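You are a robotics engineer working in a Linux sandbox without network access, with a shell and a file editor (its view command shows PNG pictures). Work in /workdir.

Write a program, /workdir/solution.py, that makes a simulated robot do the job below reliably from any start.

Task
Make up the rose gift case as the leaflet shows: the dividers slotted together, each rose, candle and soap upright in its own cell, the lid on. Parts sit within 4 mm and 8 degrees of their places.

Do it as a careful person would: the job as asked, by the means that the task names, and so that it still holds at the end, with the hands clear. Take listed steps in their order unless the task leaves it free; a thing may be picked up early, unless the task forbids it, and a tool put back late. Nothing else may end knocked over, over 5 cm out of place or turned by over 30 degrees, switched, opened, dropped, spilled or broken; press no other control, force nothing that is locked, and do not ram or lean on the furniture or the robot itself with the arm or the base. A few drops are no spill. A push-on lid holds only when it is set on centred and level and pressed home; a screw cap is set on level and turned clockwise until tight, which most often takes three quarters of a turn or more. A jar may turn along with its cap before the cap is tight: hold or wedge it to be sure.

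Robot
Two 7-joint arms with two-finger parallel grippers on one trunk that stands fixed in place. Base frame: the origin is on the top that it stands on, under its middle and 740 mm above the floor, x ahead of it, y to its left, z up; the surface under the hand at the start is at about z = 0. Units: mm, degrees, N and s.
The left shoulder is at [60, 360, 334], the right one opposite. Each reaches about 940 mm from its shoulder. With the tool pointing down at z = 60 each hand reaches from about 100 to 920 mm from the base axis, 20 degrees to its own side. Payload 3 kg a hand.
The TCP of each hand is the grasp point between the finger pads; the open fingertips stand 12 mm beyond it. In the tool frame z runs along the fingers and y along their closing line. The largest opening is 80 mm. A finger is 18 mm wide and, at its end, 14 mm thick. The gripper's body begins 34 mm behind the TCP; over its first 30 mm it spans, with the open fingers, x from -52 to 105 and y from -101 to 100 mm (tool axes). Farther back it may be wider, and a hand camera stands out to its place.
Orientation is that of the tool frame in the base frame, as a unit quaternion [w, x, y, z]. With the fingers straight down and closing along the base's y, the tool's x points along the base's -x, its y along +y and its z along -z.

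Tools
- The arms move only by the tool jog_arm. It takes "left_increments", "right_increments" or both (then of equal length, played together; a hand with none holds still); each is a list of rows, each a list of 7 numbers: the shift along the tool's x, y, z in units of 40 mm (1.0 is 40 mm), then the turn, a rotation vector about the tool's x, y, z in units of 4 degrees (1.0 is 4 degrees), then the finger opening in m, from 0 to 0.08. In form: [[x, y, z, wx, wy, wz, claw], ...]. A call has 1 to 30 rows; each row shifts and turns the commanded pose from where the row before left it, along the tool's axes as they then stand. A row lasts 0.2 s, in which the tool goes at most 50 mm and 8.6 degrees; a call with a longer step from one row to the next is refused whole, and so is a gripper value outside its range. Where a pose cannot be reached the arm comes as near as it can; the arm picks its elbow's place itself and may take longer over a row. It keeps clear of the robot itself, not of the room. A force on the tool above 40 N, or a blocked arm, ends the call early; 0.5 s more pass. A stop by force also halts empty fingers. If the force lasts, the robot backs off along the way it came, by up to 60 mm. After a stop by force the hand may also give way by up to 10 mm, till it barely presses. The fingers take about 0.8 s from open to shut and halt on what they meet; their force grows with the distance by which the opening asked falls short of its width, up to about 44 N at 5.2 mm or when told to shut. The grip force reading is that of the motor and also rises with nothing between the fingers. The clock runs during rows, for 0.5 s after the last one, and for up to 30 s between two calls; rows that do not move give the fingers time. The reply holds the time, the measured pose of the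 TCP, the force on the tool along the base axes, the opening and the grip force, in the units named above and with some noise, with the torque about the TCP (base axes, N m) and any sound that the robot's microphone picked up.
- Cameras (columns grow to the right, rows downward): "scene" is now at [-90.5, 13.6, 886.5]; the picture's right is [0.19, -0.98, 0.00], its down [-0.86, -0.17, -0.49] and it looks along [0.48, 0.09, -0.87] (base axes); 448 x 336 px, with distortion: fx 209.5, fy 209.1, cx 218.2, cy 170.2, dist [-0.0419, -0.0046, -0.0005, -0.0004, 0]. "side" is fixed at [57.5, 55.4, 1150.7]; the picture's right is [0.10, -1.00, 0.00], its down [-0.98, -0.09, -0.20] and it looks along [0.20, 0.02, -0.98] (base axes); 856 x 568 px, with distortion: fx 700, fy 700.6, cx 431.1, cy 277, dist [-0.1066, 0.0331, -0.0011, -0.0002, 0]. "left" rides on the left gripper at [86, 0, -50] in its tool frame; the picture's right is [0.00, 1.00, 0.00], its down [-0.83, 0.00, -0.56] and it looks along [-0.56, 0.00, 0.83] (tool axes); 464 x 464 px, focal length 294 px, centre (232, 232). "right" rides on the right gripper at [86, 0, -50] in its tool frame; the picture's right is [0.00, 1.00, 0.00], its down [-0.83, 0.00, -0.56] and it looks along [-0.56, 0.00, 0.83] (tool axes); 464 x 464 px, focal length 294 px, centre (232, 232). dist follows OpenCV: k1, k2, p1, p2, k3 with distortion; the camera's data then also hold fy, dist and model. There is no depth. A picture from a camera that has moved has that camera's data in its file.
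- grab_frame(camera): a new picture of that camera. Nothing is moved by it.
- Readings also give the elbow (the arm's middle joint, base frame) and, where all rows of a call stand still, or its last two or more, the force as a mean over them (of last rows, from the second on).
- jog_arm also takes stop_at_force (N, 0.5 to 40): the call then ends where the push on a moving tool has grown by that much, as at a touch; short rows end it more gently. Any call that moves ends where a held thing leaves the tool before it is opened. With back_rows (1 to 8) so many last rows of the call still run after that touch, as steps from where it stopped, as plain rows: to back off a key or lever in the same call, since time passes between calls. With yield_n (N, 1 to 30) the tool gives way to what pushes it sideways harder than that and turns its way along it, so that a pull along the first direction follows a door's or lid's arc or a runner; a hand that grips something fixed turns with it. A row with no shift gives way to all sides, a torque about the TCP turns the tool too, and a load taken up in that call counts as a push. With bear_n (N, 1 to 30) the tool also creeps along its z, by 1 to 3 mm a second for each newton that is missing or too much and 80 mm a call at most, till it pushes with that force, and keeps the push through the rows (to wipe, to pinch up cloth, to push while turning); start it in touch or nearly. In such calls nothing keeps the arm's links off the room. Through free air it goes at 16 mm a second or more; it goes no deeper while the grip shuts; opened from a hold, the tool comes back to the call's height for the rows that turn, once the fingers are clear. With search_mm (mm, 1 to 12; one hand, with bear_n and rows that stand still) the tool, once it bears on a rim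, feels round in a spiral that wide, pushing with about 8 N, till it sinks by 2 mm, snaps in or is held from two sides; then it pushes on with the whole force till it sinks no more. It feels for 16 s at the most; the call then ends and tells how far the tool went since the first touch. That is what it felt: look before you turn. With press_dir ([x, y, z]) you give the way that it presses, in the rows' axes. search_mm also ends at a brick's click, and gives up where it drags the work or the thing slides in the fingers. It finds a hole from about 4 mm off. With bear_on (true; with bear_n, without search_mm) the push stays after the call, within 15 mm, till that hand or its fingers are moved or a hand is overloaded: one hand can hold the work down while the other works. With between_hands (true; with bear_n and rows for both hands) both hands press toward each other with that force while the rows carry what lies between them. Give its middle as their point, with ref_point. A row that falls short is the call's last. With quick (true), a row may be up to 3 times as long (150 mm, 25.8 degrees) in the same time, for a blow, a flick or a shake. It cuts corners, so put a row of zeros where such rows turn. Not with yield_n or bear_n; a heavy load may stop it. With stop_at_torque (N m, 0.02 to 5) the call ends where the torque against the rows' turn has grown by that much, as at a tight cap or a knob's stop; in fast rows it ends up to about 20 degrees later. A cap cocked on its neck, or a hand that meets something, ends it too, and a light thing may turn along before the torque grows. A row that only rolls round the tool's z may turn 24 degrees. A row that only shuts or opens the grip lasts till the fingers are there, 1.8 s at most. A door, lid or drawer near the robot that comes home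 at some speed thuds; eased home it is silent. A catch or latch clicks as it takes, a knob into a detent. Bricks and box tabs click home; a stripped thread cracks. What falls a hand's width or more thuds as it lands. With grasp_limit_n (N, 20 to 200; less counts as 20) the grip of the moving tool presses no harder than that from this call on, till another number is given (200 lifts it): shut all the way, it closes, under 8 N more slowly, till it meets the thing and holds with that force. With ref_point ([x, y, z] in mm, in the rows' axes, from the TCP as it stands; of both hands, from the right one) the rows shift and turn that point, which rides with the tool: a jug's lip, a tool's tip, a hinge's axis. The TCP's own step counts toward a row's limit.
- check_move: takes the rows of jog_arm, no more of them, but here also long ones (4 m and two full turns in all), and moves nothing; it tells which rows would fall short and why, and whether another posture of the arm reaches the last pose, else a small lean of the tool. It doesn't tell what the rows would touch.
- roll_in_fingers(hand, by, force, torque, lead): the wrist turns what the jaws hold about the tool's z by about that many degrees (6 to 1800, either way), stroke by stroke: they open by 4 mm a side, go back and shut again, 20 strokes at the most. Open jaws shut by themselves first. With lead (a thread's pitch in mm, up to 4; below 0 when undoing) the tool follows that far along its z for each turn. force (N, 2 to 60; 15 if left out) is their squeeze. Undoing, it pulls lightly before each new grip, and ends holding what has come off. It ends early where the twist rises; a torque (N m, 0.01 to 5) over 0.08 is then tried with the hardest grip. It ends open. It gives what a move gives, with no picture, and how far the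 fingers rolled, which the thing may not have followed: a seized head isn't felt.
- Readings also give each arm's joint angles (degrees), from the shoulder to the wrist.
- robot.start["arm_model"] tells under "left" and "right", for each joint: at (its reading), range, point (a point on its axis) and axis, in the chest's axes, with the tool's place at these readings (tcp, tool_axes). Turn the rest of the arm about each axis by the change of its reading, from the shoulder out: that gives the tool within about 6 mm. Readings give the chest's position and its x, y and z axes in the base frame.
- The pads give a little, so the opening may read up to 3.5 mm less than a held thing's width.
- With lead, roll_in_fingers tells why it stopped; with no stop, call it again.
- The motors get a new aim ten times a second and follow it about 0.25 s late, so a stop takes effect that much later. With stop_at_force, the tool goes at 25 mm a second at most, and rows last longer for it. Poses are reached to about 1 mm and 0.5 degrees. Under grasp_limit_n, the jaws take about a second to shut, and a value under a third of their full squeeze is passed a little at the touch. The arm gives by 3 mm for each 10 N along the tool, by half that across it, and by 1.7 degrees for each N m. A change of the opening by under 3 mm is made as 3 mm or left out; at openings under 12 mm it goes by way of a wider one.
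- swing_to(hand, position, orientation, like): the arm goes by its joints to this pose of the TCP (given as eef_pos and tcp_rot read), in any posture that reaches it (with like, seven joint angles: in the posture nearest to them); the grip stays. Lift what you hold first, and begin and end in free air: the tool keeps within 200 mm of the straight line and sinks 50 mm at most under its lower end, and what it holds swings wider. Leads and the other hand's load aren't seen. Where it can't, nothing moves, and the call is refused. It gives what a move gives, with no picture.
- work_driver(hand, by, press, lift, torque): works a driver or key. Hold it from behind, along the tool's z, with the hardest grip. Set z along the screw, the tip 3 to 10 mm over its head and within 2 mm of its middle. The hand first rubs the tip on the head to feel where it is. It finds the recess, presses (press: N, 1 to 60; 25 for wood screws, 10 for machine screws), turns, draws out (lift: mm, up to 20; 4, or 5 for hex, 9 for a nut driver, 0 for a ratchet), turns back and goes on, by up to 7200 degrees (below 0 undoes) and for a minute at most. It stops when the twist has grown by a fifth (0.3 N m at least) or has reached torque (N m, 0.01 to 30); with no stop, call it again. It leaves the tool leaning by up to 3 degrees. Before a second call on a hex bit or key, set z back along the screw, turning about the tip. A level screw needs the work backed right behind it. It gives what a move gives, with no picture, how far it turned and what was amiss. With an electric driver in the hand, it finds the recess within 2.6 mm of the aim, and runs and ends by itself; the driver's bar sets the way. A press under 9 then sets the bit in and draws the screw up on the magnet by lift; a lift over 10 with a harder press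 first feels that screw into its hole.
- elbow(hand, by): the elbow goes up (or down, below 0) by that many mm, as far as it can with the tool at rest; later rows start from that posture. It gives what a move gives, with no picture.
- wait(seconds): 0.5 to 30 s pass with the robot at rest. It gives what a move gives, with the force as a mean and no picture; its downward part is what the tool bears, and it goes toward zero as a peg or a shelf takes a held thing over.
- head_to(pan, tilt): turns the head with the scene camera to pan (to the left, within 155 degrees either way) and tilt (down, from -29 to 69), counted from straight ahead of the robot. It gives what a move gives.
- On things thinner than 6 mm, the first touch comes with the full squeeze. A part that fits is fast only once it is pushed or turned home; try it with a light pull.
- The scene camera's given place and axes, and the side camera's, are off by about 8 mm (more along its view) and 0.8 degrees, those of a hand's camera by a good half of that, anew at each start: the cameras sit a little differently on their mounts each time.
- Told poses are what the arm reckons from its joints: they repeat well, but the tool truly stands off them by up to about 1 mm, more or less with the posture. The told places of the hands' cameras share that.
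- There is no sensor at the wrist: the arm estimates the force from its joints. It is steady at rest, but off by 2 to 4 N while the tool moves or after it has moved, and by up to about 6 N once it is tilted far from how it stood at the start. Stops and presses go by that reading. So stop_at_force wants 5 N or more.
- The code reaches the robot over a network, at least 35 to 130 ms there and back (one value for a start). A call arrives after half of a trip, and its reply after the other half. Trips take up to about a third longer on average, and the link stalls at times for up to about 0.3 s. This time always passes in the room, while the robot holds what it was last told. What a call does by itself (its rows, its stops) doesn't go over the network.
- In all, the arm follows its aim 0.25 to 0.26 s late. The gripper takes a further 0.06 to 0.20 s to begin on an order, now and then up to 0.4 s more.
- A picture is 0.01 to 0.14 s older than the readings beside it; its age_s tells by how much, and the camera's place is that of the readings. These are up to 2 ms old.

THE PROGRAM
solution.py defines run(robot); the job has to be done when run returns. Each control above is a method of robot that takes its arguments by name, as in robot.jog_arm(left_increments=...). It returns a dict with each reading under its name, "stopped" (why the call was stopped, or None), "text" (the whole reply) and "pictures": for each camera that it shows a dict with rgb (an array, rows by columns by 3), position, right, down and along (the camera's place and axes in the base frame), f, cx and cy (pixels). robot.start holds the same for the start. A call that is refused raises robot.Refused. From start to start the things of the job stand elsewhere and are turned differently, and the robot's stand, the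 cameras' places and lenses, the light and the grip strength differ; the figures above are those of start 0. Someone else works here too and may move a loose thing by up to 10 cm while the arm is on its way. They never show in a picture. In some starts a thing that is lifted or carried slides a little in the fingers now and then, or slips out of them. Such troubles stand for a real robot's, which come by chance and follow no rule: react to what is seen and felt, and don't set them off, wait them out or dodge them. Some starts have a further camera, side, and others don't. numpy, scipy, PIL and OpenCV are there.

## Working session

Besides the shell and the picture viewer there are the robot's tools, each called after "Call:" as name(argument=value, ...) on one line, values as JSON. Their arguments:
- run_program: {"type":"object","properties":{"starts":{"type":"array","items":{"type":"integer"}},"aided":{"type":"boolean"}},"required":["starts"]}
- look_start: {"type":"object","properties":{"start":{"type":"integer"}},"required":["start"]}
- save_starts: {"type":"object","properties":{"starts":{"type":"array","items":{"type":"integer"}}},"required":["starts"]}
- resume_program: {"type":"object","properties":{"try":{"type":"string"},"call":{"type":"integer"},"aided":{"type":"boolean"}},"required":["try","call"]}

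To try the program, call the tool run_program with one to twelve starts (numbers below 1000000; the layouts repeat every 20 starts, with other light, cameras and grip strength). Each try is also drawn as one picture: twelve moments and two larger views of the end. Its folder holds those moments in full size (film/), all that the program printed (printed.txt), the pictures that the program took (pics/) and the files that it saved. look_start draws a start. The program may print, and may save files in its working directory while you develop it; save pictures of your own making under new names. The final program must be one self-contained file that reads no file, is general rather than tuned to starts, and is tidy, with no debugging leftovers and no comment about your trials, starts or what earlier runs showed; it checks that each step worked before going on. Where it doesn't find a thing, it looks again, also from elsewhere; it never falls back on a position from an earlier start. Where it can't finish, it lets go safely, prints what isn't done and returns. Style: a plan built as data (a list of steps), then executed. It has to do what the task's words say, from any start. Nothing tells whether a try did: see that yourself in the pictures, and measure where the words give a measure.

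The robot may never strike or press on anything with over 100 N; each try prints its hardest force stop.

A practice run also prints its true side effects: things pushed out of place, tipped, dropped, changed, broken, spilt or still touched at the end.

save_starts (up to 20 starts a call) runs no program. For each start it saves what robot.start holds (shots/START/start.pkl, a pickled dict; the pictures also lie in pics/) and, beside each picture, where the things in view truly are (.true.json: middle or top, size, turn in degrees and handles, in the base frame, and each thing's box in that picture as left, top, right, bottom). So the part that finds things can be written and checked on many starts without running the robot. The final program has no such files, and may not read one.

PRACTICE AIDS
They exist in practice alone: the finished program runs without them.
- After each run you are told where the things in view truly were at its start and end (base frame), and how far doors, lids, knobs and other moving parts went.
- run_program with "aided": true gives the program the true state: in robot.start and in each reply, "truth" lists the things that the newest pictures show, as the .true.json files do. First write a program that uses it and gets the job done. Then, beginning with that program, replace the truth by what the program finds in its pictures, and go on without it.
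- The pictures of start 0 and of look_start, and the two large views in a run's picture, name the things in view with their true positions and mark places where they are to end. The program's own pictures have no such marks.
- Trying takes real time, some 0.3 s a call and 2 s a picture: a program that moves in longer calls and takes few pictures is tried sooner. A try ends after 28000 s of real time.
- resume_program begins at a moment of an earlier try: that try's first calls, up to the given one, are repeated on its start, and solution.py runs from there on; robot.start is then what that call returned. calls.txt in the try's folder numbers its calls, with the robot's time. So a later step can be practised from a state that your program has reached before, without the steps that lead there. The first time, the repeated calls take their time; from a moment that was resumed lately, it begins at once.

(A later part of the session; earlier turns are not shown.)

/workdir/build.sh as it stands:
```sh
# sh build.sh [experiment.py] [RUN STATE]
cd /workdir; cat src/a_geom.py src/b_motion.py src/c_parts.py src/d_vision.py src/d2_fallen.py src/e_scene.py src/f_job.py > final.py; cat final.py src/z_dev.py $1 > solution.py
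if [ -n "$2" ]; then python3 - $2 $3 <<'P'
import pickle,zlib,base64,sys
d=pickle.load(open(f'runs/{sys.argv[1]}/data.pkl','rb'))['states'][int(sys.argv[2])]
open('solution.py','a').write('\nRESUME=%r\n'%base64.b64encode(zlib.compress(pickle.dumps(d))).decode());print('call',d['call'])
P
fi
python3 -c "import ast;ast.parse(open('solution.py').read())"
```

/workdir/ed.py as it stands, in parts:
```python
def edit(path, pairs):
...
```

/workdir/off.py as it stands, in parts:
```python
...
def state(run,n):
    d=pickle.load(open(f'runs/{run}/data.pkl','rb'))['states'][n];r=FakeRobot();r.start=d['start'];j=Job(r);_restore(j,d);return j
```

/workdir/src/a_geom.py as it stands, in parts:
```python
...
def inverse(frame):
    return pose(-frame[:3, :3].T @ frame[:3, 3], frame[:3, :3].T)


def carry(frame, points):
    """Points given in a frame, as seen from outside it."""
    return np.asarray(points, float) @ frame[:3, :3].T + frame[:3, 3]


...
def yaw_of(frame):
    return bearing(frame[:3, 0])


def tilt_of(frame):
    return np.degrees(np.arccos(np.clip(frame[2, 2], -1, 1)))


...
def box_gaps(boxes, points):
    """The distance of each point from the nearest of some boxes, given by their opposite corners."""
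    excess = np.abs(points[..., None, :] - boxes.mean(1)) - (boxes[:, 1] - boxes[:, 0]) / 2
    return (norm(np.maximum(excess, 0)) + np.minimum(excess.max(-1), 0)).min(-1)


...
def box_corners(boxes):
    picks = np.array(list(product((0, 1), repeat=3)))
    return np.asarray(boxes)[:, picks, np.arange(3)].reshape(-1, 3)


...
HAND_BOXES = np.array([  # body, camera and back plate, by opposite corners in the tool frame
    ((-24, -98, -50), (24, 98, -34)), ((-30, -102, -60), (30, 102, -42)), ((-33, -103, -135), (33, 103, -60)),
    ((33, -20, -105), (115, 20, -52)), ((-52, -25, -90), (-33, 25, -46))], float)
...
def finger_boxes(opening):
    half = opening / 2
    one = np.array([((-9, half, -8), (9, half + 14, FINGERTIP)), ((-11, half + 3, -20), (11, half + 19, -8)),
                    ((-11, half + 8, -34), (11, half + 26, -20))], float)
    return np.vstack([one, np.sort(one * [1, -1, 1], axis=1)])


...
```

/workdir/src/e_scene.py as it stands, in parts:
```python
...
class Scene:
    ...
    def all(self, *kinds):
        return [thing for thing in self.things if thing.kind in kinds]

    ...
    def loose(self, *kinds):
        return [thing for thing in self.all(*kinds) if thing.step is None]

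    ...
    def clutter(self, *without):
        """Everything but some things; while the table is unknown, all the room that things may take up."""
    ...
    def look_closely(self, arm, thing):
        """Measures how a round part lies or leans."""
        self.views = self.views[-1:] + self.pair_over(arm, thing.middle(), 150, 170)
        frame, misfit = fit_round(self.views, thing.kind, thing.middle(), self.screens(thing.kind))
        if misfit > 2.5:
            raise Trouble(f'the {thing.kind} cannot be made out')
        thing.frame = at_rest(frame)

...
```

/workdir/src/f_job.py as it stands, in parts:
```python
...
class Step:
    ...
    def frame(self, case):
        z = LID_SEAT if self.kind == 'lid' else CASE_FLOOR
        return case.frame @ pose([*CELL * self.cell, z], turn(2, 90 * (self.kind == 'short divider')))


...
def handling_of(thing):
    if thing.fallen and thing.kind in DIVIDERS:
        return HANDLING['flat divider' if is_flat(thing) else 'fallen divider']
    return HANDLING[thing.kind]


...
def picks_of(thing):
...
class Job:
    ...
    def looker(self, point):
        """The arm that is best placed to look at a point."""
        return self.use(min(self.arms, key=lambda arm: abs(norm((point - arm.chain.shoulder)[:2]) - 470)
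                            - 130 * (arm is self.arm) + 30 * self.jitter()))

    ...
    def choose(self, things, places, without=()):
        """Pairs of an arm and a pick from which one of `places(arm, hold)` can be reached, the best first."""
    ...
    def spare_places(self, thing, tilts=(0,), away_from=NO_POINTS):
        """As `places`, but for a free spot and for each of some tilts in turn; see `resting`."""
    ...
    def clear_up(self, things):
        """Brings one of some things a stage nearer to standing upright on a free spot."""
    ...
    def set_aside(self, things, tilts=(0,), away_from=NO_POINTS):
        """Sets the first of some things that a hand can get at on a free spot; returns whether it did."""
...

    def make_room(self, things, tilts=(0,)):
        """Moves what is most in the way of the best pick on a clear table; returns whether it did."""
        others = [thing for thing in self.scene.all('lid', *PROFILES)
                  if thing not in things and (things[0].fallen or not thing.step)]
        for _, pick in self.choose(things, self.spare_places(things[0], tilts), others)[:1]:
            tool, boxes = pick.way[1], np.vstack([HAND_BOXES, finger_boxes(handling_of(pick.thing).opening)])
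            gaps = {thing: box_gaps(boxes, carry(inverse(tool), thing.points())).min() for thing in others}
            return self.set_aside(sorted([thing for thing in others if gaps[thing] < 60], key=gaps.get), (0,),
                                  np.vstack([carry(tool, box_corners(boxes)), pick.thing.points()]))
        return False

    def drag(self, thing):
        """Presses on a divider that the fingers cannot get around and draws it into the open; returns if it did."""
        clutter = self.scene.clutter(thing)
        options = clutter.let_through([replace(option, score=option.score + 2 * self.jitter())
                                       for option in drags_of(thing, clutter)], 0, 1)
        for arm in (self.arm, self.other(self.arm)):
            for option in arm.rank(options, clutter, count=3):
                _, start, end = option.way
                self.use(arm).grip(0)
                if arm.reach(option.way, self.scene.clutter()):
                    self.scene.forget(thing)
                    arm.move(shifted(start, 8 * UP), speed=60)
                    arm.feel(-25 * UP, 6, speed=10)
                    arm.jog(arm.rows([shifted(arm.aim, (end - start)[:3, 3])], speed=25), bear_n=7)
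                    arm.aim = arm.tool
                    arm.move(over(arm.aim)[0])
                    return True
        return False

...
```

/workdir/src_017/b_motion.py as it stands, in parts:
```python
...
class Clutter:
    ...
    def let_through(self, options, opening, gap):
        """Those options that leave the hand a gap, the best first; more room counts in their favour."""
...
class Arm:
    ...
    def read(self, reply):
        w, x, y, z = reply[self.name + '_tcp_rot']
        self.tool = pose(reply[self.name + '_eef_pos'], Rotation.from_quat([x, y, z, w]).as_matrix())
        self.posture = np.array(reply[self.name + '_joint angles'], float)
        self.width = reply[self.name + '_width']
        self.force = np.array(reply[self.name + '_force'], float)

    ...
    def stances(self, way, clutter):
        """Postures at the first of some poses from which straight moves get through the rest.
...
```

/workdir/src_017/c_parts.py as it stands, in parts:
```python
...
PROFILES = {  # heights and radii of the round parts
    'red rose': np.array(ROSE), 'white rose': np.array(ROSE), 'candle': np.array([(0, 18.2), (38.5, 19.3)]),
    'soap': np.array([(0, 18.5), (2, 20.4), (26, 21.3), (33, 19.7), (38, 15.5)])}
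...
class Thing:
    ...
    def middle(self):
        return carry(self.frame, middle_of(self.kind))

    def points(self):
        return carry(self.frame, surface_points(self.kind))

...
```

View /workdir/v/a.png

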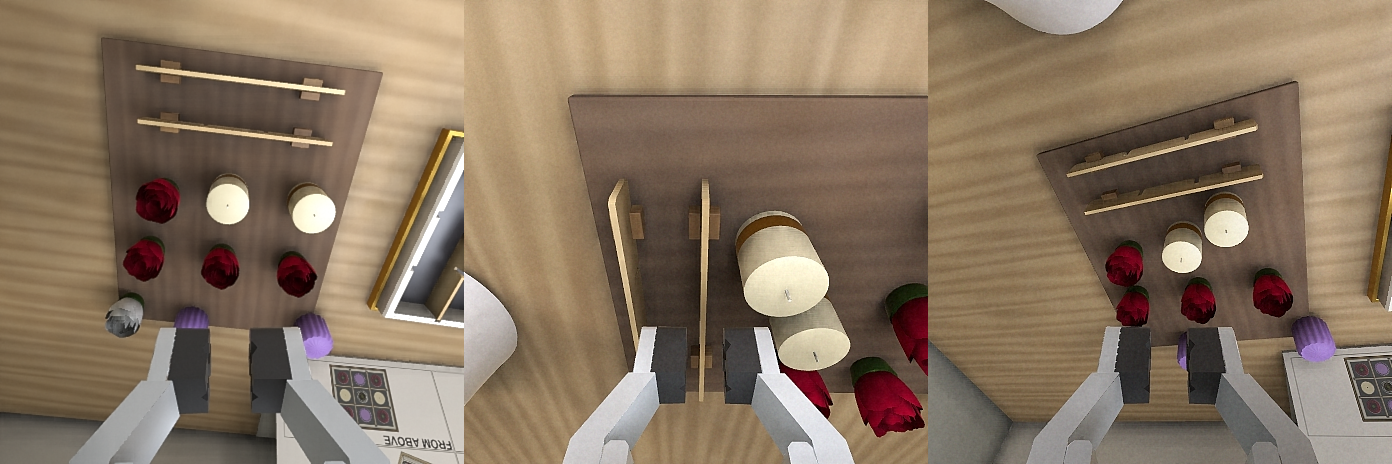

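```bash
cd /workdir && sed -n 258,448p runs/017_start8/log.txt | grep -v "##" | cut -c1-260; cat off.py
```

```text
===== short divider at (0.5, 0)
  state 2 call 363 
  pic 90 attempt/find/look_around/pair_over
  pic 91 attempt/find/look_around/pair_over
found [('short divider', 210.0, -329.0, 21.0, 0), ('short divider', 250.0, -331.0, 21.0, 0), ('red rose', 292.0, -449.0, 28.0, 0), ('red rose', 382.0, -435.0, 28.0, 0), ('red rose', 398.0, -191.0, 24.0, 54), ('red rose', 394.0, -318.0, 26.0, 51), ('candle', 31
choose 165 [('r', 27), ('r', 27), ('r', 17), ('l', 76), ('l', 71), ('l', 72)]
hold left short divider [ 250.  -330.5   21. ] [66.  -0.  23.7] 168.0 -0.0 [ 66.9  32.9   5.7 114.5   2.2  21.4 -21.1]
  pic 92 attempt/take
divider [ 0.   1.8 -0.3] 63 63 0.1
gripped 2.3
  pic 93 attempt/set_in/hover_over/measure_hold
divider [0. 0. 0.] 0 0 None
  pic 94 attempt/set_in/hover_over/measure_hold
divider [0. 0. 0.] 0 20 None
  pic 95 attempt/set_in/hover_over/measure_hold
divider [0. 0. 0.] 0 4 None
  pic 96 attempt/set_in/hover_over/measure_hold
divider [0. 0. 0.] 0 9 None
  pic 97 attempt/set_in/hover_over/measure_hold
TROUBLE the short divider does not sit well in the fingers
===== short divider at (0.5, 0)
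  state 3 call 400 
put down at [469.2 572.1  23.5] 168.06
  pic 98 put down
left 4.2
  pic 99 attempt/find/look_around/pair_over
  pic 100 attempt/find/look_around/pair_over
found [('short divider', 208.0, -328.0, 21.0, 0), ('red rose', 290.0, -449.0, 28.0, 0), ('red rose', 379.0, -435.0, 28.0, 0), ('red rose', 386.0, -314.0, 28.0, 0), ('soap', 455.0, -257.0, 28.0, 0), ('candle', 310.0, -332.0, 28.0, 0), ('candle', 317.0, -189.0, 
choose 87 []
choose 87 []
choose 96 [('r', 43), ('r', 44), ('r', 44)]
choose 6 []
choose 96 []
TROUBLE neither hand can get at the short divider
===== short divider at (0.5, 0)
  state 4 call 416 
  pic 101 attempt/find/look_around/pair_over
  pic 102 attempt/find/look_around/pair_over
found [('short divider', 210.0, -329.0, 21.0, 0), ('red rose', 292.0, -449.0, 28.0, 0), ('red rose', 381.0, -435.0, 28.0, 0), ('red rose', 398.0, -191.0, 25.0, 59), ('red rose', 393.0, -314.0, 26.0, 40), ('candle', 310.0, -332.0, 28.0, 0), ('candle', 316.0, -1
choose 86 []
choose 86 []
choose 96 [('r', 39), ('r', 42), ('r', 36)]
choose 15 []
choose 96 []
TROUBLE neither hand can get at the short divider
===== short divider at (0.5, 0)
  state 5 call 425 
  pic 103 attempt/find/look_around/pair_over
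  pic 104 attempt/find/look_around/pair_over
found [('short divider', 515.0, 525.0, 13.0, 0)]
choose 55 [('l', 125), ('l', 87), ('l', 84)]
hold left short divider [515.4 524.6  13. ] [45. -0. 24.] 180.0 -0.0 [-25.2  15.    0.2 143.5  -0.2  21.5 -71.1]
  pic 105 attempt/take
divider [-0.   1.5  0.1] 81 81 None
gripped 2.3
  pic 106 attempt/set_in/hover_over/measure_hold
divider [-0.   1.3  0.1] 3 3 -0.7
case [ 1.2 -0.1  0.5  0.2  0.1 -0.3] 0.85
lowered [1.1 1.8 0.1] [ 0.5 -0.7  0.9]
  pic 107 attempt/check/inspect/pair_over
  pic 108 attempt/check/inspect/pair_over
case [-1.1  0.8  0.1 -0.   0.  -0.1] 0.89
case [-0.8  0.5  0.1  0.1  0.  -0.2] 0.9
sunk [ 0.   0.1 -0.6] [-0.  -0.  -0.1] [1. 1.] [77 77]
offset 0.74
===== short divider at (-0.5, 0)
  state 6 call 463 
  pic 109 attempt/find/look_around/pair_over
  pic 110 attempt/find/look_around/pair_over
found [('short divider', 209.0, -328.0, 21.0, 0), ('red rose', 290.0, -449.0, 28.0, 0), ('red rose', 381.0, -436.0, 25.0, 12), ('candle', 309.0, -331.0, 28.0, 0), ('candle', 316.0, -189.0, 24.0, 99)]
choose 87 []
choose 87 [('l', -3), ('l', -6), ('l', -8)]
hold left short divider [ 208.6 -327.5   21. ] [75.   0.  25.9] 146.0 180.0 [  51.8   33.8   20.2  131.9  -10.4  -15.5 -194.5]
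  pic 111 attempt/clear_up/set_aside/take
divider [-0.  -1.1 -0.1] 65 65 -1.7
gripped 2.3
put down at [390.1 551.3  25.9] 146.05
  pic 112 put down
left 0.5
===== short divider at (-0.5, 0)
  state 7 call 492 
  pic 113 attempt/find/look_around/pair_over
  pic 114 attempt/find/look_around/pair_over
found [('short divider', 464.0, 551.0, 13.0, 0)]
choose 93 [('l', 124), ('l', 124), ('l', 124)]
hold left short divider [463.5 550.7  13. ] [12. -0. 24.] 180.0 -0.0 [-28.4  11.5   2.1 149.5  -1.3  19.  -26.7]
  pic 115 attempt/take
divider [-0.   1.2  0.2] 81 81 -1.7
gripped 2.3
  pic 116 attempt/set_in/hover_over/measure_hold
divider [ 0.   1.6 -0.2] 19 19 0.5
case [ 0.2 -0.6 -0.2  0.1  0.   0.2] 0.85
lowered [ 0.9  0.1 -0.6] [-0.2  0.6  0.1]
  pic 117 attempt/check/inspect/pair_over
  pic 118 attempt/check/inspect/pair_over
case [-0.5  0.5  0.  -0.   0.  -0.1] 0.88
case [ 0.1 -0.1 -0.1  0.1  0.  -0.3] 0.89
sunk [ 0.   0.3 -0.4] [-0.  -0.2 -0.1] [1. 1.] [77 77]
offset 0.84
exec(open('dev.py').read());exec(open('src/f_job.py').read())
def SNAP(*a): pass
_z=open('src/z_dev.py').read();exec(_z[_z.index('_ARM ='):_z.index('def MARK')])
class FakeRobot:
    class Refused(Exception): pass
def state(run,n):
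    d=pickle.load(open(f'runs/{run}/data.pkl','rb'))['states'][n];r=FakeRobot();r.start=d['start'];j=Job(r);_restore(j,d);return j
```

```bash
cd /workdir && cat feas.py | head -50; cat > e.py <<'E'
exec(open('off.py').read())
j=state('017_start8',4);s=j.scene
for t in s.things: print(t.kind,t.middle().round(),round(tilt_of(t.frame)),round(yaw_of(t.frame)),t.step)
th=[t for t in s.loose('short divider') if t.middle()[0]<250]
others=[t for t in s.all('lid',*PROFILES) if not t.step]
for arm,pick in j.choose(th,j.spare_places(th[0]),others):
    tool=pick.way[1];boxes=np.vstack([HAND_BOXES, finger_boxes(12)])
    print(arm.name,pick.score,tool[:3,3],tool[:3,2],tool[:3,0],pick.posture,sorted([(round(box_gaps(boxes, carry(inverse(tool), t.points())).min()),t.kind,t.middle().round().tolist()) for t in others])[:3])
E
python3 e.py
```

```text
import pickle,sys
exec(open('src/a_geom.py').read())
from truth import truth
def selfclear(ch,Q,tool):
    r,o=ch.frames(Q);B=ch.balls(r,o)
    a=BALL_LINK<=2;b=BALL_LINK>=5
    d=(norm(B[:,a,None]-B[:,None,b])-BALL_RADIUS[a][:,None]-BALL_RADIUS[b]).min((1,2))
    Bl=(B[:,a]-tool[:3,3])@tool[:3,:3]
    h=np.min([(s.distance(Bl)-BALL_RADIUS[a]).min(1) for s in HAND_SOLIDS],0)
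    return np.minimum(d,h),B
for s in range(20):
    d=pickle.load(open(f'shots/{s}/start.pkl','rb'));T=truth(s)
    C={h:Chain(d['arm_model'][h],d['chest position']) for h in('left','right')}
    lid=[t for t in T if 'lid' in t['name']][0]
    for t in sorted([t for t in T if 'divider' in t['name']],key=lambda t:(t['name'],t['centre'][0])):
        res=[]
        for h in C:
            o=C['left' if h=='right' else 'right']
            feet=o.shoulder+BALL_MIDDLE[:4]; feet=np.vstack([feet,o.shoulder+[[0,0,-150],[0,0,-80],[0,0,0]]]); fr=np.r_[BALL_RADIUS[:4],60,70,75]
            for offs in ([0],[-60,-45,0,45,60]):
              best=(-99,)
              for off,pitch,flip in product(offs,(-20,-10,0,10,20),(0,180)):
                u=turn(2,t['yaw'])[:,0]
                tool=pose(np.array(t['centre'])+off*u+[0,0,17],pointing_down(t['yaw']+flip,pitch))
                Q=C[h].postures(tool)
                if not len(Q):continue
                c,B=selfclear(C[h],Q,tool)
                c=np.minimum(c,(norm(B[:,4:,None]-feet)-fr-BALL_RADIUS[4:,None]).min((1,2)))
                c=np.minimum(c,(MAST.distance(B)-BALL_RADIUS).min(1))
                c=np.minimum(c,(B[:,10:,2]-BALL_RADIUS[10:]).min(1)-70)
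                c=np.minimum(c,min((x.distance(carry(inverse(tool),feet))-fr).min() for x in HAND_SOLIDS))
                c=np.minimum(c,3*C[h].room_in_joints(Q))
                k=c.argmax();sc=min(c[k],30)-abs(pitch)*.05-abs(off)*.02
                if sc>best[0]:best=(sc,int(c[k]),off,pitch,flip)
              res.append(f'{h[0]}{str(best[1:]):20s}')
        print(s,t['name'][:5],t['centre'][:2],*res)
case [370. -70.   0.] 0 -179 None
leaflet [538. -48.   0.] 0 -2 None
lid [443. 308.   7.] 2 101 None
soap [ 457. -333.   28.] 0 0 None
holder [259. 200.   8.] 0 103 None
long divider [373. -98.  18.] 0 -179 long divider at (0, 0.5)
holder [220. 192.   8.] 0 103 None
long divider [370. -42.  18.] 0 -179 long divider at (0, -0.5)
red rose [ 398. -191.   24.] 54 5 None
white rose [ 487. -424.   28.] 0 0 None
holder [ 248. -330.    8.] 0 89 None
short divider [516. 524.  13.] 0 134 None
short divider [ 208. -328.   21.] 0 89 None
red rose [ 290. -449.   28.] 0 0 None
red rose [ 379. -435.   28.] 0 0 None
red rose [ 386. -314.   28.] 0 0 None
soap [ 455. -257.   28.] 0 0 None
candle [ 310. -332.   28.] 0 0 None
candle [ 317. -189.   24.] 101 -19 None
right -0.16039862596898224 [ 209.74 -252.51   32.49] [-0.01 -0.71 -0.71] [-0.01 -0.71  0.71] [-21.39  11.07  75.48 163.45 -36.92  62.36   0.69] [(-2, 'candle', [317.0, -189.0, 24.0]), (66, 'red rose', [398.0, -191.0, 24.0]), (71, 'candle', [310.0, -332.0, 28.0])]
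right -2.2258987232804905 [ 209.74 -252.51   28.49] [-0.01 -0.71 -0.71] [-0.01 -0.71  0.71] [-15.73  10.66  69.87 163.35 -36.72  61.3    0.6 ] [(-5, 'candle', [317.0, -189.0, 24.0]), (65, 'red rose', [398.0, -191.0, 24.0]), (70, 'candle', [310.0, -332.0, 28.0])]
right -0.6804228921743949 [ 209.74 -252.51   31.05] [-0.01 -0.81 -0.59] [-0.01 -0.59  0.81] [ 38.86  10.97  20.97 157.69 -28.56  66.42  -2.82] [(-7, 'candle', [317.0, -189.0, 24.0]), (64, 'red rose', [398.0, -191.0, 24.0]), (76, 'candle', [310.0, -332.0, 28.0])]
```

```bash
cd /workdir && cat > e.py <<'E'
exec(open('ed.py').read())
edit('src/f_job.py',[(("    def make_room(","    def drag("),'''    def make_room(self, things, tilts=(0,), depth=1):
        """Moves what is most in the way of the best pick on a clear table, or in its way; returns whether it did."""
        others = [thing for thing in self.scene.all('lid', *PROFILES)
                  if thing not in things and (things[0].fallen or not thing.step)]
        for _, pick in self.choose(things, self.spare_places(things[0], tilts), others)[:1]:
            tool, boxes = pick.way[1], np.vstack([HAND_BOXES, finger_boxes(handling_of(pick.thing).opening)])
            gaps = {thing: box_gaps(boxes, carry(inverse(tool), thing.points())).min() for thing in others}
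            near = sorted([thing for thing in others if gaps[thing] < 60], key=gaps.get)
            return (self.set_aside(near, (0,), np.vstack([carry(tool, box_corners(boxes)), pick.thing.points()]))
                    or any(self.make_room([thing], depth=depth - 1) for thing in near[:2 * depth]))
        return False

''')])
E
python3 e.py; cat > e.py <<'E'
exec(open('off.py').read())
for n in (4,5):
  j=state('017_start8',n);s=j.scene
  def take(things,places):
    c=j.choose(things,places);print('take',things[0].kind,things[0].middle(),len(c));return bool(c)
  j.take=take;j.put_down=lambda p:None
  th=[t for t in s.loose('short divider') if t.middle()[0]<250]
  t0=time.time()
  try: j.clear_up(th)
  except Trouble as e: print(e)
  print(time.time()-t0)
E
python3 e.py; sh build.sh
```

```text
take short divider [ 208.48 -327.5    21.  ] 0
take candle [ 317.28 -189.22   24.18] 0
neither hand can get at the short divider
9.472857475280762
take short divider [ 209.7 -329.5   21. ] 0
take candle [ 316.14 -189.71   26.07] 0
neither hand can get at the short divider
14.748394966125488
```

```bash
cd /workdir && cat > e.py <<'E'
exec(open('off.py').read())
LOG=print
j=state('017_start8',5);s=j.scene
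for t in s.things: print(t.kind,t.middle().round(),round(tilt_of(t.frame)),t.frame[:3,2],t.step)
c=[t for t in s.loose('candle') if t.middle()[1]>-250]
others=[t for t in s.all('lid',*PROFILES) if not t.step and t not in c]
for arm,pick in j.choose(c,j.spare_places(c[0]),others):
    tool=pick.way[1];boxes=np.vstack([HAND_BOXES, finger_boxes(53)])
    print(arm.name,pick.score,tool[:3,3],tool[:3,2],tool[:3,0],pick.posture,sorted([(round(box_gaps(boxes, carry(inverse(tool), t.points())).min()),t.kind,t.middle().round().tolist()) for t in others])[:3])
P=picks_of(c[0]);print(len(P))
cl=s.clutter(c[0],*others);L=cl.let_through(P,53,2)
for p in L: print(p.way[1][:3,3],p.way[1][:3,2],p.way[1][:3,0],[len(a.stances(p.way,cl)) for a in j.arms],[len(j.spare_places(c[0])(a,p.hold)) for a in j.arms])
E
python3 e.py; sed -n 485,520p runs/017_start8/log.txt | grep -v "##" | cut -c1-260
```

```text
case [370. -70.   0.] 0 [0. 0. 1.] None
leaflet [538. -48.   0.] 0 [0. 0. 1.] None
lid [443. 308.   7.] 2 [0.03 0.03 1.  ] None
soap [ 457. -333.   28.] 0 [0. 0. 1.] None
holder [259. 200.   8.] 0 [0. 0. 1.] None
long divider [373. -98.  18.] 0 [ 0. -0.  1.] long divider at (0, 0.5)
holder [220. 192.   8.] 0 [0. 0. 1.] None
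long divider [370. -42.  18.] 0 [0. 0. 1.] long divider at (0, -0.5)
holder [ 248. -330.    8.] 0 [0. 0. 1.] None
short divider [516. 524.  13.] 0 [0. 0. 1.] None
soap [ 455. -257.   28.] 0 [0. 0. 1.] None
short divider [ 210. -329.   21.] 0 [0. 0. 1.] None
red rose [ 292. -449.   28.] 0 [0. 0. 1.] None
red rose [ 381. -435.   28.] 0 [0. 0. 1.] None
red rose [ 398. -191.   25.] 59 [-0.1   0.85  0.51] None
red rose [ 393. -314.   26.] 40 [-0.64  0.05  0.76] None
candle [ 310. -332.   28.] 0 [0. 0. 1.] None
candle [ 316. -190.   26.] 99 [ 0.06  0.99 -0.15] None
white rose [ 486. -422.   28.] 0 [0. 0. 1.] None
choose 15 []
42
[ 316.6  -181.81   34.84] [-0.03 -0.48 -0.88] [ 0.05  0.87 -0.48] [4, 4] [0, 0]
[ 316.6  -181.81   41.84] [-0.03 -0.48 -0.88] [ 0.05  0.87 -0.48] [4, 4] [0, 0]
[ 316.6  -181.81   41.84] [-0.03 -0.56 -0.83] [ 0.05  0.83 -0.56] [4, 4] [0, 0]
[ 316.6  -181.81   24.84] [-0.03 -0.48 -0.88] [-0.05 -0.87  0.48] [4, 4] [0, 0]
[ 316.6  -181.81   34.84] [-0.04 -0.69 -0.72] [-0.04 -0.72  0.69] [4, 4] [0, 0]
[ 316.6  -181.81   34.84] [-0.04 -0.63 -0.78] [-0.05 -0.78  0.63] [4, 4] [0, 0]
[ 316.6  -181.81   34.84] [-0.04 -0.75 -0.66] [-0.04 -0.66  0.75] [4, 4] [0, 0]
[ 316.6  -181.81   34.84] [-0.03 -0.56 -0.83] [-0.05 -0.83  0.56] [4, 4] [0, 0]
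[ 316.6  -181.81   34.84] [-0.03 -0.48 -0.88] [-0.05 -0.87  0.48] [4, 4] [0, 0]
[ 316.6  -181.81   41.84] [-0.04 -0.69 -0.72] [-0.04 -0.72  0.69] [4, 4] [0, 0]
[ 316.6  -181.81   41.84] [-0.04 -0.75 -0.66] [-0.04 -0.66  0.75] [4, 4] [0, 0]
[ 316.6  -181.81   41.84] [-0.04 -0.63 -0.78] [-0.05 -0.78  0.63] [4, 4] [0, 0]
[ 316.6  -181.81   41.84] [-0.03 -0.56 -0.83] [-0.05 -0.83  0.56] [4, 4] [0, 0]
[ 316.6  -181.81   41.84] [-0.05 -0.81 -0.59] [-0.03 -0.59  0.81] [4, 4] [0, 0]
[ 316.6  -181.81   41.84] [-0.03 -0.48 -0.88] [-0.05 -0.87  0.48] [4, 4] [0, 0]
===== candle at (-1, 0)
  state 9 call 559 
  pic 124 attempt/find/look_around/pair_over
  pic 125 attempt/find/look_around/pair_over
found [('red rose', 384.0, -314.0, 28.0, 0), ('red rose', 398.0, -190.0, 23.0, 64), ('soap', 453.0, -333.0, 28.0, 0), ('soap', 456.0, -256.0, 28.0, 0), ('candle', 314.0, -188.0, 27.0, 64)]
  pic 126 attempt/find/look_closely/pair_over
  pic 127 attempt/find/look_closely/pair_over
closely [ 313.5 -188.5   23.8] 71.54 [-0.1  0.9  0.3]
choose 39 [('r', -2), ('r', 26), ('r', 6), ('l', 67), ('l', 47), ('l', 76)]
hold left candle [ 313.5 -188.5   23.8] [ 0.8 -9.4 31.2] 125.0 94.96 [ 50.1  26.   13.7 129.7   3.2   9.7 -26.5]
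  pic 128 attempt/clear_up/set_aside/take
round (array([ 0.5,  0.4, -0.9]), np.float64(0.9169994542270263), np.float32(0.94192815))
gripped 37.0
put down at [333.1 118.1  39.1] 124.9
  pic 129 put down
left -1.0
===== candle at (-1, 0)
  state 10 call 593 
```

```bash
cd /workdir && cat > e.py <<'E'
exec(open('ed.py').read())
edit('src/f_job.py',[("""            return (self.set_aside(near, (0,),""","""            for thing in filter(is_lying, near[:2]):
                self.scene.look_closely(self.looker(thing.middle()), thing)
            return (self.set_aside(near, (0,),""")])
E
python3 e.py; sh build.sh; cat lg.sh
```

```text
grep -v -e '##' -e '  pic' runs/$1/log.txt | cut -c1-${2:-170}
```

Call:
run_program(starts=[1,2,5,9,11,14], aided=true)

```text
start 1: the program ran to its end; ended at 1132 s after 807 calls; force stops 0; side effects: none; picture: runs/018_start1/film.png
truly, at the start (base frame, mm): gift case middle [378.0, 69.0, 16.0], turned -89.0 degrees; long divider middle [216.0, 367.0, 21.0], turned -78.0 degrees; short divider middle [227.0, -233.0, 21.0], turned -90.0 degrees; long divider middle [256.0, 375.0, 21.0], turned -78.0 degrees; short divider middle [267.0, -232.0, 21.0], turned -90.0 degrees; votive candle middle [327.0, -154.0, 28.0], turned -90.0 degrees; votive candle middle [327.0, -232.0, 28.0], turned -90.0 degrees; rose bloom middle [322.0, -293.0, 29.0], turned 83.0 degrees; rose bloom middle [538.0, -321.0, 18.0], turned 89.0 degrees; rose bloom middle [478.0, -211.0, 29.0], turned -105.0 degrees; rose bloom middle [281.0, -71.0, 18.0], turned 1.0 degrees; round soap middle [469.0, -100.0, 24.0], turned 111.0 degrees; round soap middle [401.0, -288.0, 27.0], turned -1.0 degrees; rose bloom middle [436.0, -385.0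, 18.0], turned 178.0 degrees; clear case lid middle [405.0, 388.0, 48.0], turned -76.0 degrees; gift case leaflet middle [633.0, 10.0, 133.0], turned -89.0 degrees
truly, at the end (base frame, mm): gift case middle [379.0, 69.0, 16.0], turned -89.0 degrees; long divider middle [407.0, 69.0, 18.0], turned -89.0 degrees; short divider middle [379.0, 38.0, 18.0], turned 0.0 degrees; long divider middle [352.0, 69.0, 18.0], turned -89.0 degrees; short divider middle [379.0, 99.0, 18.0], turned -179.0 degrees; votive candle middle [380.0, 7.0, 25.0], turned -77.0 degrees; votive candle middle [378.0, 131.0, 25.0], turned -76.0 degrees; rose bloom middle [433.0, 130.0, 26.0], turned 110.0 degrees; rose bloom middle [435.0, 8.0, 26.0], turned 63.0 degrees; rose bloom middle [324.0, 128.0, 26.0], turned -27.0 degrees; rose bloom middle [324.0, 8.0, 26.0], turned -47.0 degrees; round soap middle [434.0, 69.0, 24.0], turned 168.0 degrees; round soap middle [325.0, 67.0, 24.0], turned 11.0 degrees; rose bloom middle [380.0, 70.0, 26.0], turned -113.0 degrees; clear case lid middle [380.0, 69.0, 52.0], turned -89.0 degrees
The gift case is made up.

start 2: the program ran to its end; ended at 865 s after 682 calls; force stops 0; side effects: none; picture: runs/018_start2/film.png
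truly, at the start (base frame, mm): gift case middle [382.0, -26.0, 16.0], turned -170.0 degrees; long divider middle [206.0, 270.0, 21.0], turned -84.0 degrees; short divider middle [230.0, -330.0, 21.0], turned -90.0 degrees; long divider middle [246.0, 274.0, 21.0], turned -84.0 degrees; short divider middle [270.0, -330.0, 21.0], turned -90.0 degrees; votive candle middle [319.0, -194.0, 24.0], turned -40.0 degrees; votive candle middle [339.0, -316.0, 28.0], turned -77.0 degrees; rose bloom middle [278.0, -479.0, 18.0], turned -180.0 degrees; rose bloom middle [403.0, -252.0, 29.0], turned -90.0 degrees; rose bloom middle [403.0, -330.0, 29.0], turned -90.0 degrees; rose bloom middle [403.0, -408.0, 29.0], turned -90.0 degrees; round soap middle [485.0, -262.0, 27.0], turned -136.0 degrees; round soap middle [476.0, -330.0, 27.0], turned -90.0 degrees; rose bloom middle [492.0, -406.0, 29.0], turned 134.0 degrees; clear case lid middle [366.0, 339.0, 48.0], turned -79.0 degrees; gift case leaflet middle [627.0, -5.0, 133.0], turned -91.0 degrees
truly, at the end (base frame, mm): gift case middle [382.0, -26.0, 16.0], turned -170.0 degrees; long divider middle [387.0, -53.0, 18.0], turned -170.0 degrees; short divider middle [352.0, -31.0, 18.0], turned -80.0 degrees; long divider middle [377.0, 2.0, 18.0], turned -170.0 degrees; short divider middle [412.0, -20.0, 18.0], turned -80.0 degrees; votive candle middle [322.0, -36.0, 25.0], turned -95.0 degrees; votive candle middle [441.0, -15.0, 25.0], turned -165.0 degrees; rose bloom middle [332.0, -90.0, 26.0], turned 23.0 degrees; rose bloom middle [452.0, -69.0, 26.0], turned -62.0 degrees; rose bloom middle [432.0, 40.0, 26.0], turned -61.0 degrees; rose bloom middle [312.0, 17.0, 26.0], turned 37.0 degrees; round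 soap middle [391.0, -81.0, 24.0], turned -99.0 degrees; round soap middle [373.0, 28.0, 24.0], turned 6.0 degrees; rose bloom middle [382.0, -27.0, 26.0], turned -159.0 degrees; clear case lid middle [383.0, -25.0, 52.0], turned -170.0 degrees
candle at (1, 0): the candle is not where it was
candle at (1, 0): the candle is not where it was
The gift case is made up.

start 5: the program ran to its end; ended at 833 s after 645 calls; force stops 0; side effects: none; picture: runs/018_start5/film.png
truly, at the start (base frame, mm): gift case middle [356.0, -122.0, 16.0], turned 144.0 degrees; long divider middle [207.0, 239.0, 21.0], turned -97.0 degrees; short divider middle [230.0, -430.0, 21.0], turned -90.0 degrees; long divider middle [246.0, 234.0, 21.0], turned -97.0 degrees; short divider middle [270.0, -430.0, 21.0], turned -90.0 degrees; votive candle middle [330.0, -352.0, 28.0], turned -90.0 degrees; votive candle middle [333.0, -417.0, 28.0], turned 11.0 degrees; rose bloom middle [393.0, -534.0, 29.0], turned -40.0 degrees; rose bloom middle [403.0, -352.0, 29.0], turned -90.0 degrees; rose bloom middle [421.0, -408.0, 29.0], turned 89.0 degrees; rose bloom middle [480.0, -590.0, 18.0], turned -176.0 degrees; round soap middle [486.0, -365.0, 27.0], turned 88.0 degrees; round soap middle [476.0, -430.0, 27.0], turned -90.0 degrees; rose bloom middle [482.0, -489.0, 29.0], turned 18.0 degrees; clear case lid middle [387.0, 258.0, 48.0], turned 163.0 degrees; gift case leaflet middle [629.0, -166.0, 133.0], turned -91.0 degrees
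truly, at the end (base frame, mm): gift case middle [355.0, -122.0, 16.0], turned 144.0 degrees; long divider middle [371.0, -99.0, 18.0], turned -36.0 degrees; short divider middle [379.0, -140.0, 18.0], turned 54.0 degrees; long divider middle [339.0, -144.0, 18.0], turned -36.0 degrees; short divider middle [331.0, -104.0, 18.0], turned -126.0 degrees; votive candle middle [307.0, -86.0, 25.0], turned -93.0 degrees; votive candle middle [404.0, -157.0, 25.0], turned 8.0 degrees; rose bloom middle [338.0, -41.0, 26.0], turned -19.0 degrees; rose bloom middle [273.0, -130.0, 26.0], turned -107.0 degrees; rose bloom middle [372.0, -202.0, 26.0], turned 155.0 degrees; rose bloom middle [436.0, -112.0, 26.0], turned 92.0 degrees; round soap middle [386.0, -76.0, 24.0], turned 95.0 degrees; round soap middle [323.0, -166.0, 24.0], turned 72.0 degrees; rose bloom middle [355.0, -122.0, 26.0], turned -165.0 degrees; clear case lid middle [355.0, -121.0, 52.0], turned 144.0 degrees
The gift case is made up.

start 9: the program ran to its end; ended at 881 s after 673 calls; force stops 0; side effects: none; picture: runs/018_start9/film.png
truly, at the start (base frame, mm): gift case middle [312.0, 38.0, 16.0], turned 82.0 degrees; long divider middle [184.0, 298.0, 21.0], turned -88.0 degrees; short divider middle [180.0, -280.0, 21.0], turned -90.0 degrees; long divider middle [224.0, 299.0, 21.0], turned -88.0 degrees; short divider middle [220.0, -280.0, 21.0], turned -90.0 degrees; votive candle middle [231.0, -145.0, 24.0], turned -150.0 degrees; votive candle middle [260.0, -261.0, 28.0], turned -95.0 degrees; rose bloom middle [282.0, -391.0, 29.0], turned 11.0 degrees; rose bloom middle [347.0, -218.0, 29.0], turned 151.0 degrees; rose bloom middle [342.0, -325.0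, 29.0], turned -149.0 degrees; rose bloom middle [397.0, -398.0, 29.0], turned -113.0 degrees; round soap middle [438.0, -144.0, 23.0], turned 134.0 degrees; round soap middle [449.0, -300.0, 27.0], turned 2.0 degrees; rose bloom middle [498.0, -419.0, 18.0], turned -113.0 degrees; clear case lid middle [386.0, 393.0, 46.0], turned -5.0 degrees; gift case leaflet middle [586.0, -4.0, 133.0], turned -91.0 degrees
truly, at the end (base frame, mm): gift case middle [312.0, 37.0, 16.0], turned 82.0 degrees; long divider middle [339.0, 32.0, 18.0], turned -98.0 degrees; short divider middle [308.0, 6.0, 18.0], turned 172.0 degrees; long divider middle [284.0, 40.0, 18.0], turned -98.0 degrees; short divider middle [316.0, 67.0, 18.0], turned 172.0 degrees; votive candle middle [303.0, -24.0, 25.0], turned -114.0 degrees; votive candle middle [319.0, 96.0, 25.0], turned -115.0 degrees; rose bloom middle [251.0, -15.0, 26.0], turned 21.0 degrees; rose bloom middle [267.0, 105.0, 26.0], turned 71.0 degrees; rose bloom middle [375.0, 90.0, 26.0], turned -145.0 degrees; rose bloom middle [359.0, -29.0, 26.0], turned -79.0 degrees; round soap middle [257.0, 45.0, 24.0], turned 152.0 degrees; round soap middle [367.0, 29.0, 24.0], turned 6.0 degrees; rose bloom middle [310.0, 36.0, 26.0], turned -79.0 degrees; clear case lid middle [312.0, 37.0, 52.0], turned -98.0 degrees
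soap at (0, 1): the soap has slipped out
The gift case is made up.

start 11: the program ran to its end; ended at 748 s after 455 calls; force stops 0; side effects: none; picture: runs/018_start11/film.png
truly, at the start (base frame, mm): gift case middle [348.0, 11.0, 16.0], turned 114.0 degrees; long divider middle [199.0, 340.0, 21.0], turned -103.0 degrees; short divider middle [213.0, -287.0, 21.0], turned -89.0 degrees; long divider middle [239.0, 331.0, 21.0], turned -103.0 degrees; short divider middle [253.0, -287.0, 21.0], turned -89.0 degrees; votive candle middle [297.0, -185.0, 28.0], turned 128.0 degrees; votive candle middle [316.0, -303.0, 28.0], turned -14.0 degrees; rose bloom middle [325.0, -399.0, 29.0], turned 157.0 degrees; rose bloom middle [378.0, -180.0, 29.0], turned 89.0 degrees; rose bloom middle [409.0, -263.0, 29.0], turned 9.0 degrees; rose bloom middle [387.0, -363.0, 29.0], turned -89.0 degrees; round soap middle [458.0, -207.0, 27.0], turned -89.0 degrees; round soap middle [502.0, -282.0, 25.0], turned -108.0 degrees; rose bloom middle [460.0, -363.0, 29.0], turned -89.0 degrees; clear case lid middle [394.0, 379.0, 48.0], turned 91.0 degrees; gift case trimmings board middle [343.0, -286.0, 9.0], turned -89.0 degrees
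truly, at the end (base frame, mm): gift case middle [348.0, 11.0, 16.0], turned 114.0 degrees; long divider middle [200.0, 340.0, 21.0], turned -103.0 degrees; short divider middle [213.0, -287.0, 21.0], turned -89.0 degrees; long divider middle [322.0, 1.0, 18.0], turned -66.0 degrees; short divider middle [253.0, -287.0, 21.0], turned -89.0 degrees; votive candle middle [297.0, -185.0, 28.0], turned 128.0 degrees; votive candle middle [316.0, -303.0, 28.0], turned -14.0 degrees; rose bloom middle [325.0, -399.0, 29.0], turned 157.0 degrees; rose bloom middle [378.0, -180.0, 29.0], turned 89.0 degrees; rose bloom middle [409.0, -263.0, 29.0], turned 9.0 degrees; rose bloom middle [387.0, -363.0, 29.0], turned -89.0 degrees; round soap middle [458.0, -207.0, 27.0], turned -89.0 degrees; round soap middle [502.0, -282.0, 25.0], turned -108.0 degrees; rose bloom middle [460.0, -363.0, 29.0], turned -89.0 degrees; clear case lid middle [444.0, 395.0, 46.0], turned 123.0 degrees
long divider at (0, 0.5): neither hand can get at the long divider
long divider at (0, -0.5): the left arm stopped in row 7 (left hand): the held thing left the tool; the commanded pose is now the measured one
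long divider at (0, -0.5): the fingers met something on their way to the candle
long divider at (0, -0.5): the right arm fell short by 10 mm and 1 degrees
long divider at (0, -0.5): the candle cannot be made out
long divider at (0, -0.5): the candle cannot be made out
long divider at (0, -0.5): the candle cannot be made out
long divider at (0, -0.5): the candle cannot be made out
long divider at (0, -0.5): the candle cannot be made out
long divider at (0, -0.5): the candle cannot be made out
long divider at (0, -0.5): the candle cannot be made out
long divider at (0, -0.5): the candle cannot be made out
long divider at (0, -0.5): the candle cannot be made out
long divider at (0, -0.5): the candle cannot be made out
long divider at (0, -0.5): the candle cannot be made out
long divider at (0, -0.5): the candle cannot be made out
long divider at (0, -0.5): the candle cannot be made out
long divider at (0, -0.5): the candle cannot be made out
long divider at (0, -0.5): the candle cannot be made out
long divider at (0, -0.5): the candle cannot be made out
long divider at (0, -0.5): the candle cannot be made out
Not done: long divider at (0, -0.5), short divider at (0.5, 0), short divider at (-0.5, 0), candle at (1, 0), candle at (-1, 0), soap at (0, 1), soap at (0, -1), white rose at (0, 0), red rose at (1, 1), red rose at (1, -1), red rose at (-1, 1), red rose at (-1, -1), lid

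start 14: the program ran to its end; ended at 906 s after 665 calls; force stops 0; side effects: none; picture: runs/018_start14/film.png
truly, at the start (base frame, mm): gift case middle [388.0, 103.0, 16.0], turned -15.0 degrees; long divider middle [227.0, 374.0, 21.0], turned -82.0 degrees; short divider middle [218.0, -258.0, 21.0], turned -74.0 degrees; long divider middle [267.0, 380.0, 21.0], turned -82.0 degrees; short divider middle [256.0, -247.0, 21.0], turned -74.0 degrees; votive candle middle [292.0, -155.0, 28.0], turned -74.0 degrees; votive candle middle [343.0, -257.0, 28.0], turned -13.0 degrees; rose bloom middle [334.0, -386.0, 18.0], turned 158.0 degrees; rose bloom middle [345.0, -106.0, 29.0], turned -97.0 degrees; rose bloom middle [409.0, -242.0, 29.0], turned 95.0 degrees; rose bloom middle [408.0, -320.0, 29.0], turned -3.0 degrees; round soap middle [432.0, -114.0, 27.0], turned -74.0 degrees; round soap middle [454.0, -189.0, 27.0], turned -74.0 degrees; rose bloom middle [502.0, -243.0, 29.0], turned -84.0 degrees; clear case lid middle [488.0, 456.0, 46.0], turned -81.0 degrees; gift case leaflet middle [635.0, 55.0, 133.0], turned -90.0 degrees
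truly, at the end (base frame, mm): gift case middle [388.0, 103.0, 16.0], turned -15.0 degrees; long divider middle [395.0, 130.0, 18.0], turned 165.0 degrees; short divider middle [418.0, 95.0, 18.0], turned -105.0 degrees; long divider middle [381.0, 76.0, 18.0], turned -15.0 degrees; short divider middle [358.0, 111.0, 18.0], turned -105.0 degrees; votive candle middle [448.0, 88.0, 25.0], turned -56.0 degrees; votive candle middle [330.0, 119.0, 25.0], turned -61.0 degrees; rose bloom middle [462.0, 140.0, 26.0], turned -29.0 degrees; rose bloom middle [317.0, 65.0, 26.0], turned -53.0 degrees; rose bloom middle [341.0, 171.0, 26.0], turned 106.0 degrees; rose bloom middle [432.0, 34.0, 26.0], turned 0.0 degrees; round soap middle [403.0, 155.0, 24.0], turned -86.0 degrees; round soap middle [376.0, 49.0, 24.0], turned -56.0 degrees; rose bloom middle [389.0, 103.0, 26.0], turned -72.0 degrees; clear case lid middle [389.0, 103.0, 52.0], turned 165.0 degrees
red rose at (1, 1): the red rose is not where it was
The gift case is made up.
```

```bash
cd /workdir; sh lg.sh 018_start11 260 | head -150
```

```text
pads [-0.8 -1.1  0.5 -1.2] [1.]
pads [-0.  -0.4  0.4  0.2] [1.]
lid [394.3 377.3   6.2] 0.69 677 828
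[-755.  765.] [('case', 347.0, 10.0, 0.0, 0), ('leaflet', 526.0, 4.0, 0.0, 0), ('lid', 394.0, 377.0, 6.0, 1), ('long divider', 238.0, 331.0, 21.0, 0), ('long divider', 199.0, 340.0, 21.0, 0), ('short divider', 213.0, -286.0, 21.0, 0), ('short divider', 253.0, 
===== long divider at (0, 0.5)
  state 0 call 62 
lid [393.3 377.7   6.9] 0.74 593 632
found [('lid', 393.0, 378.0, 7.0, 1), ('long divider', 238.0, 331.0, 21.0, 0), ('long divider', 199.0, 341.0, 21.0, 0)]
choose 92 []
choose 32 [('r', -30), ('r', -21), ('r', -26), ('l', 19), ('l', 12), ('l', -14)]
hold left long divider [238.3 331.4  21. ] [-81.    0.   23.1] 126.0 -0.0 [ 65.7   8.4  -0.3 161.2 -33.6  62.4  -7.1]
divider [ 0.  -0.9  0.1] 89 90 0.7
gripped 2.6
put down at [393.5 632.2  22.8] 126.43
left 1.8
===== long divider at (0, 0.5)
  state 1 call 89 
found [('long divider', 200.0, 341.0, 21.0, 0)]
choose 62 []
choose 62 []
choose 102 []
choose 102 []
TROUBLE neither hand can get at the long divider
===== long divider at (0, 0.5)
  state 2 call 96 
found [('long divider', 316.0, 649.0, 13.0, 0)]
choose 58 [('l', 65), ('l', 103), ('l', 62)]
hold left long divider [315.6 648.9  13. ] [18.  -0.  23.7] 168.0 -0.0 [ -6.2   9.1 -40.  155.1 -10.7  24.5 -48.8]
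divider [-0.  -0.  -0.1] 86 90 -0.9
gripped 2.3
shift -0.1
case [ 0.8 -1.4 -0.6  0.  -0.  -0.3] 0.8
lowered [ 1.1 -1.1 -1.1] [-0.1  0.7  1.1]
case [-0.5  0.4 -0.6 -0.  -0.   0.1] 0.87
case [-0.3 -0.5 -1.   0.1  0.1  0.1] 0.88
sunk [ 0.  -0.  -0.7] [ 0. -0. -0.] [1. 1.] [86 86]
offset 0.78
===== long divider at (0, -0.5)
  state 3 call 135 
found [('long divider', 200.0, 341.0, 21.0, 0)]
choose 62 []
choose 62 []
choose 102 [('l', 17), ('l', 11), ('l', 25)]
choose 8 [('l', 86), ('l', 86), ('l', 89)]
hold left lid [393.3 377.7   6.9] [ 0.   0.  71.5] 180.0 -45.0 [ 62.4 -42.  -80.  163.4 -64.3  46.6 -94.1]
lid [ 0.9 -0.3  0.1  0.7 -0.6  0.3] [0.7 0.8 0.9] [225 222 236]
gripped 21.6
TROUBLE the left arm stopped in row 7 (left hand): the held thing left the tool; the commanded pose is now the measured one
===== long divider at (0, -0.5)
  state 4 call 156 
found [('long divider', 200.0, 341.0, 21.0, 0), ('candle', 332.0, 433.0, 30.0, 55)]
choose 97 []
choose 97 []
choose 102 [('l', 43), ('l', 37), ('l', 37)]
choose 72 [('r', 88), ('r', 78), ('r', 74), ('l', 59), ('l', 32), ('l', 31)]
hold right candle [325.9 422.5  28. ] [ 0.   0.  40.5] 170.0 -75.0 [ 48.8  75.2  48.5  47.4 -45.4  63.3 -22.4]
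round (array([0.6, 0.6, 0.1]), np.float64(1.0812432042695417), np.float32(0.4217563))
TROUBLE the fingers met something on their way to the candle
===== long divider at (0, -0.5)
  state 5 call 180 
found [('long divider', 200.0, 340.0, 21.0, 0), ('long divider', 361.0, 345.0, 13.0, 0), ('candle', 332.0, 430.0, 28.0, 74)]
choose 144 [('r', 126), ('r', 120), ('r', 119), ('l', 52), ('l', 71), ('l', 49)]
hold right long divider [360.8 344.9  13. ] [-18.   0.  28.] 180.0 180.0 [ 57.4  55.9  12.4  69.6 -12.5  55.8 -51.1]
divider [-0.  -0.8 -0.1] 61 61 -9.3
TROUBLE the right arm fell short by 10 mm and 1 degrees
===== long divider at (0, -0.5)
  state 6 call 194 
lid [441.2 391.4   6.1] 2.4 316 356
found [('lid', 441.0, 391.0, 6.0, 2), ('long divider', 200.0, 341.0, 21.0, 0)]
choose 86 []
choose 86 []
choose 102 [('l', 6), ('l', -3), ('l', 5)]
TROUBLE the candle cannot be made out
===== long divider at (0, -0.5)
  state 7 call 210 
lid [441.4 391.6   5.8] 2.37 325 363
found [('lid', 441.0, 392.0, 6.0, 2), ('long divider', 200.0, 340.0, 21.0, 0)]
choose 86 []
choose 86 []
choose 102 [('l', 9), ('l', 11), ('l', 12)]
TROUBLE the candle cannot be made out
===== long divider at (0, -0.5)
  state 8 call 225 
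lid [441.5 391.5   5.6] 2.32 325 362
found [('lid', 441.0, 391.0, 6.0, 2), ('long divider', 200.0, 340.0, 21.0, 0)]
choose 86 []
choose 86 []
choose 102 [('l', -12), ('l', -19), ('l', -5)]
TROUBLE the candle cannot be made out
===== long divider at (0, -0.5)
  state 9 call 241 
found [('long divider', 200.0, 342.0, 21.0, 0)]
choose 87 []
choose 87 []
choose 102 [('l', -18), ('l', 13), ('l', 6)]
TROUBLE the candle cannot be made out
===== long divider at (0, -0.5)
  state 10 call 255 
found [('long divider', 200.0, 342.0, 21.0, 0)]
choose 87 []
choose 87 []
choose 102 [('l', -29), ('l', 7), ('l', -46)]
TROUBLE the candle cannot be made out
===== long divider at (0, -0.5)
  state 11 call 270 
found [('long divider', 200.0, 341.0, 21.0, 0)]
choose 86 []
choose 86 []
choose 102 [('l', 63), ('l', 66), ('l', 66)]
TROUBLE the candle cannot be made out
===== long divider at (0, -0.5)
  state 12 call 285 
found [('long divider', 200.0, 341.0, 21.0, 0)]
choose 86 []
choose 86 []
choose 102 [('l', 28), ('l', 17), ('l', 20)]
TROUBLE the candle cannot be made out
===== long divider at (0, -0.5)
  state 13 call 300 
found [('long divider', 200.0, 342.0, 21.0, 0)]
choose 87 []
choose 87 []
choose 102 [('l', 2), ('l', -17), ('l', 22)]
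TROUBLE the candle cannot be made out
===== long divider at (0, -0.5)
  state 14 call 315 
found [('long divider', 200.0, 342.0, 21.0, 0)]
choose 87 []
choose 87 []
choose 102 [('l', 14), ('l', 13), ('l', 49)]
TROUBLE the candle cannot be made out
===== long divider at (0, -0.5)
  state 15 call 330 
found [('long divider', 200.0, 342.0, 21.0, 0)]
choose 87 []
choose 87 []
choose 102 [('l', 52), ('l', 55), ('l', 38)]
TROUBLE the candle cannot be made out
===== long divider at (0, -0.5)
  state 16 call 345 
found [('long divider', 200.0, 342.0, 21.0, 0)]
choose 87 []
choose 87 []
choose 102 [('l', 17), ('l', -10), ('l', 36)]
TROUBLE the candle cannot be made out
===== long divider at (0, -0.5)
  state 17 call 360 
lid [441.5 391.4   5.8] 2.35 317 363
found [('lid', 442.0, 391.0, 6.0, 2), ('long divider', 199.0, 340.0, 21.0, 0)]
choose 86 []
```

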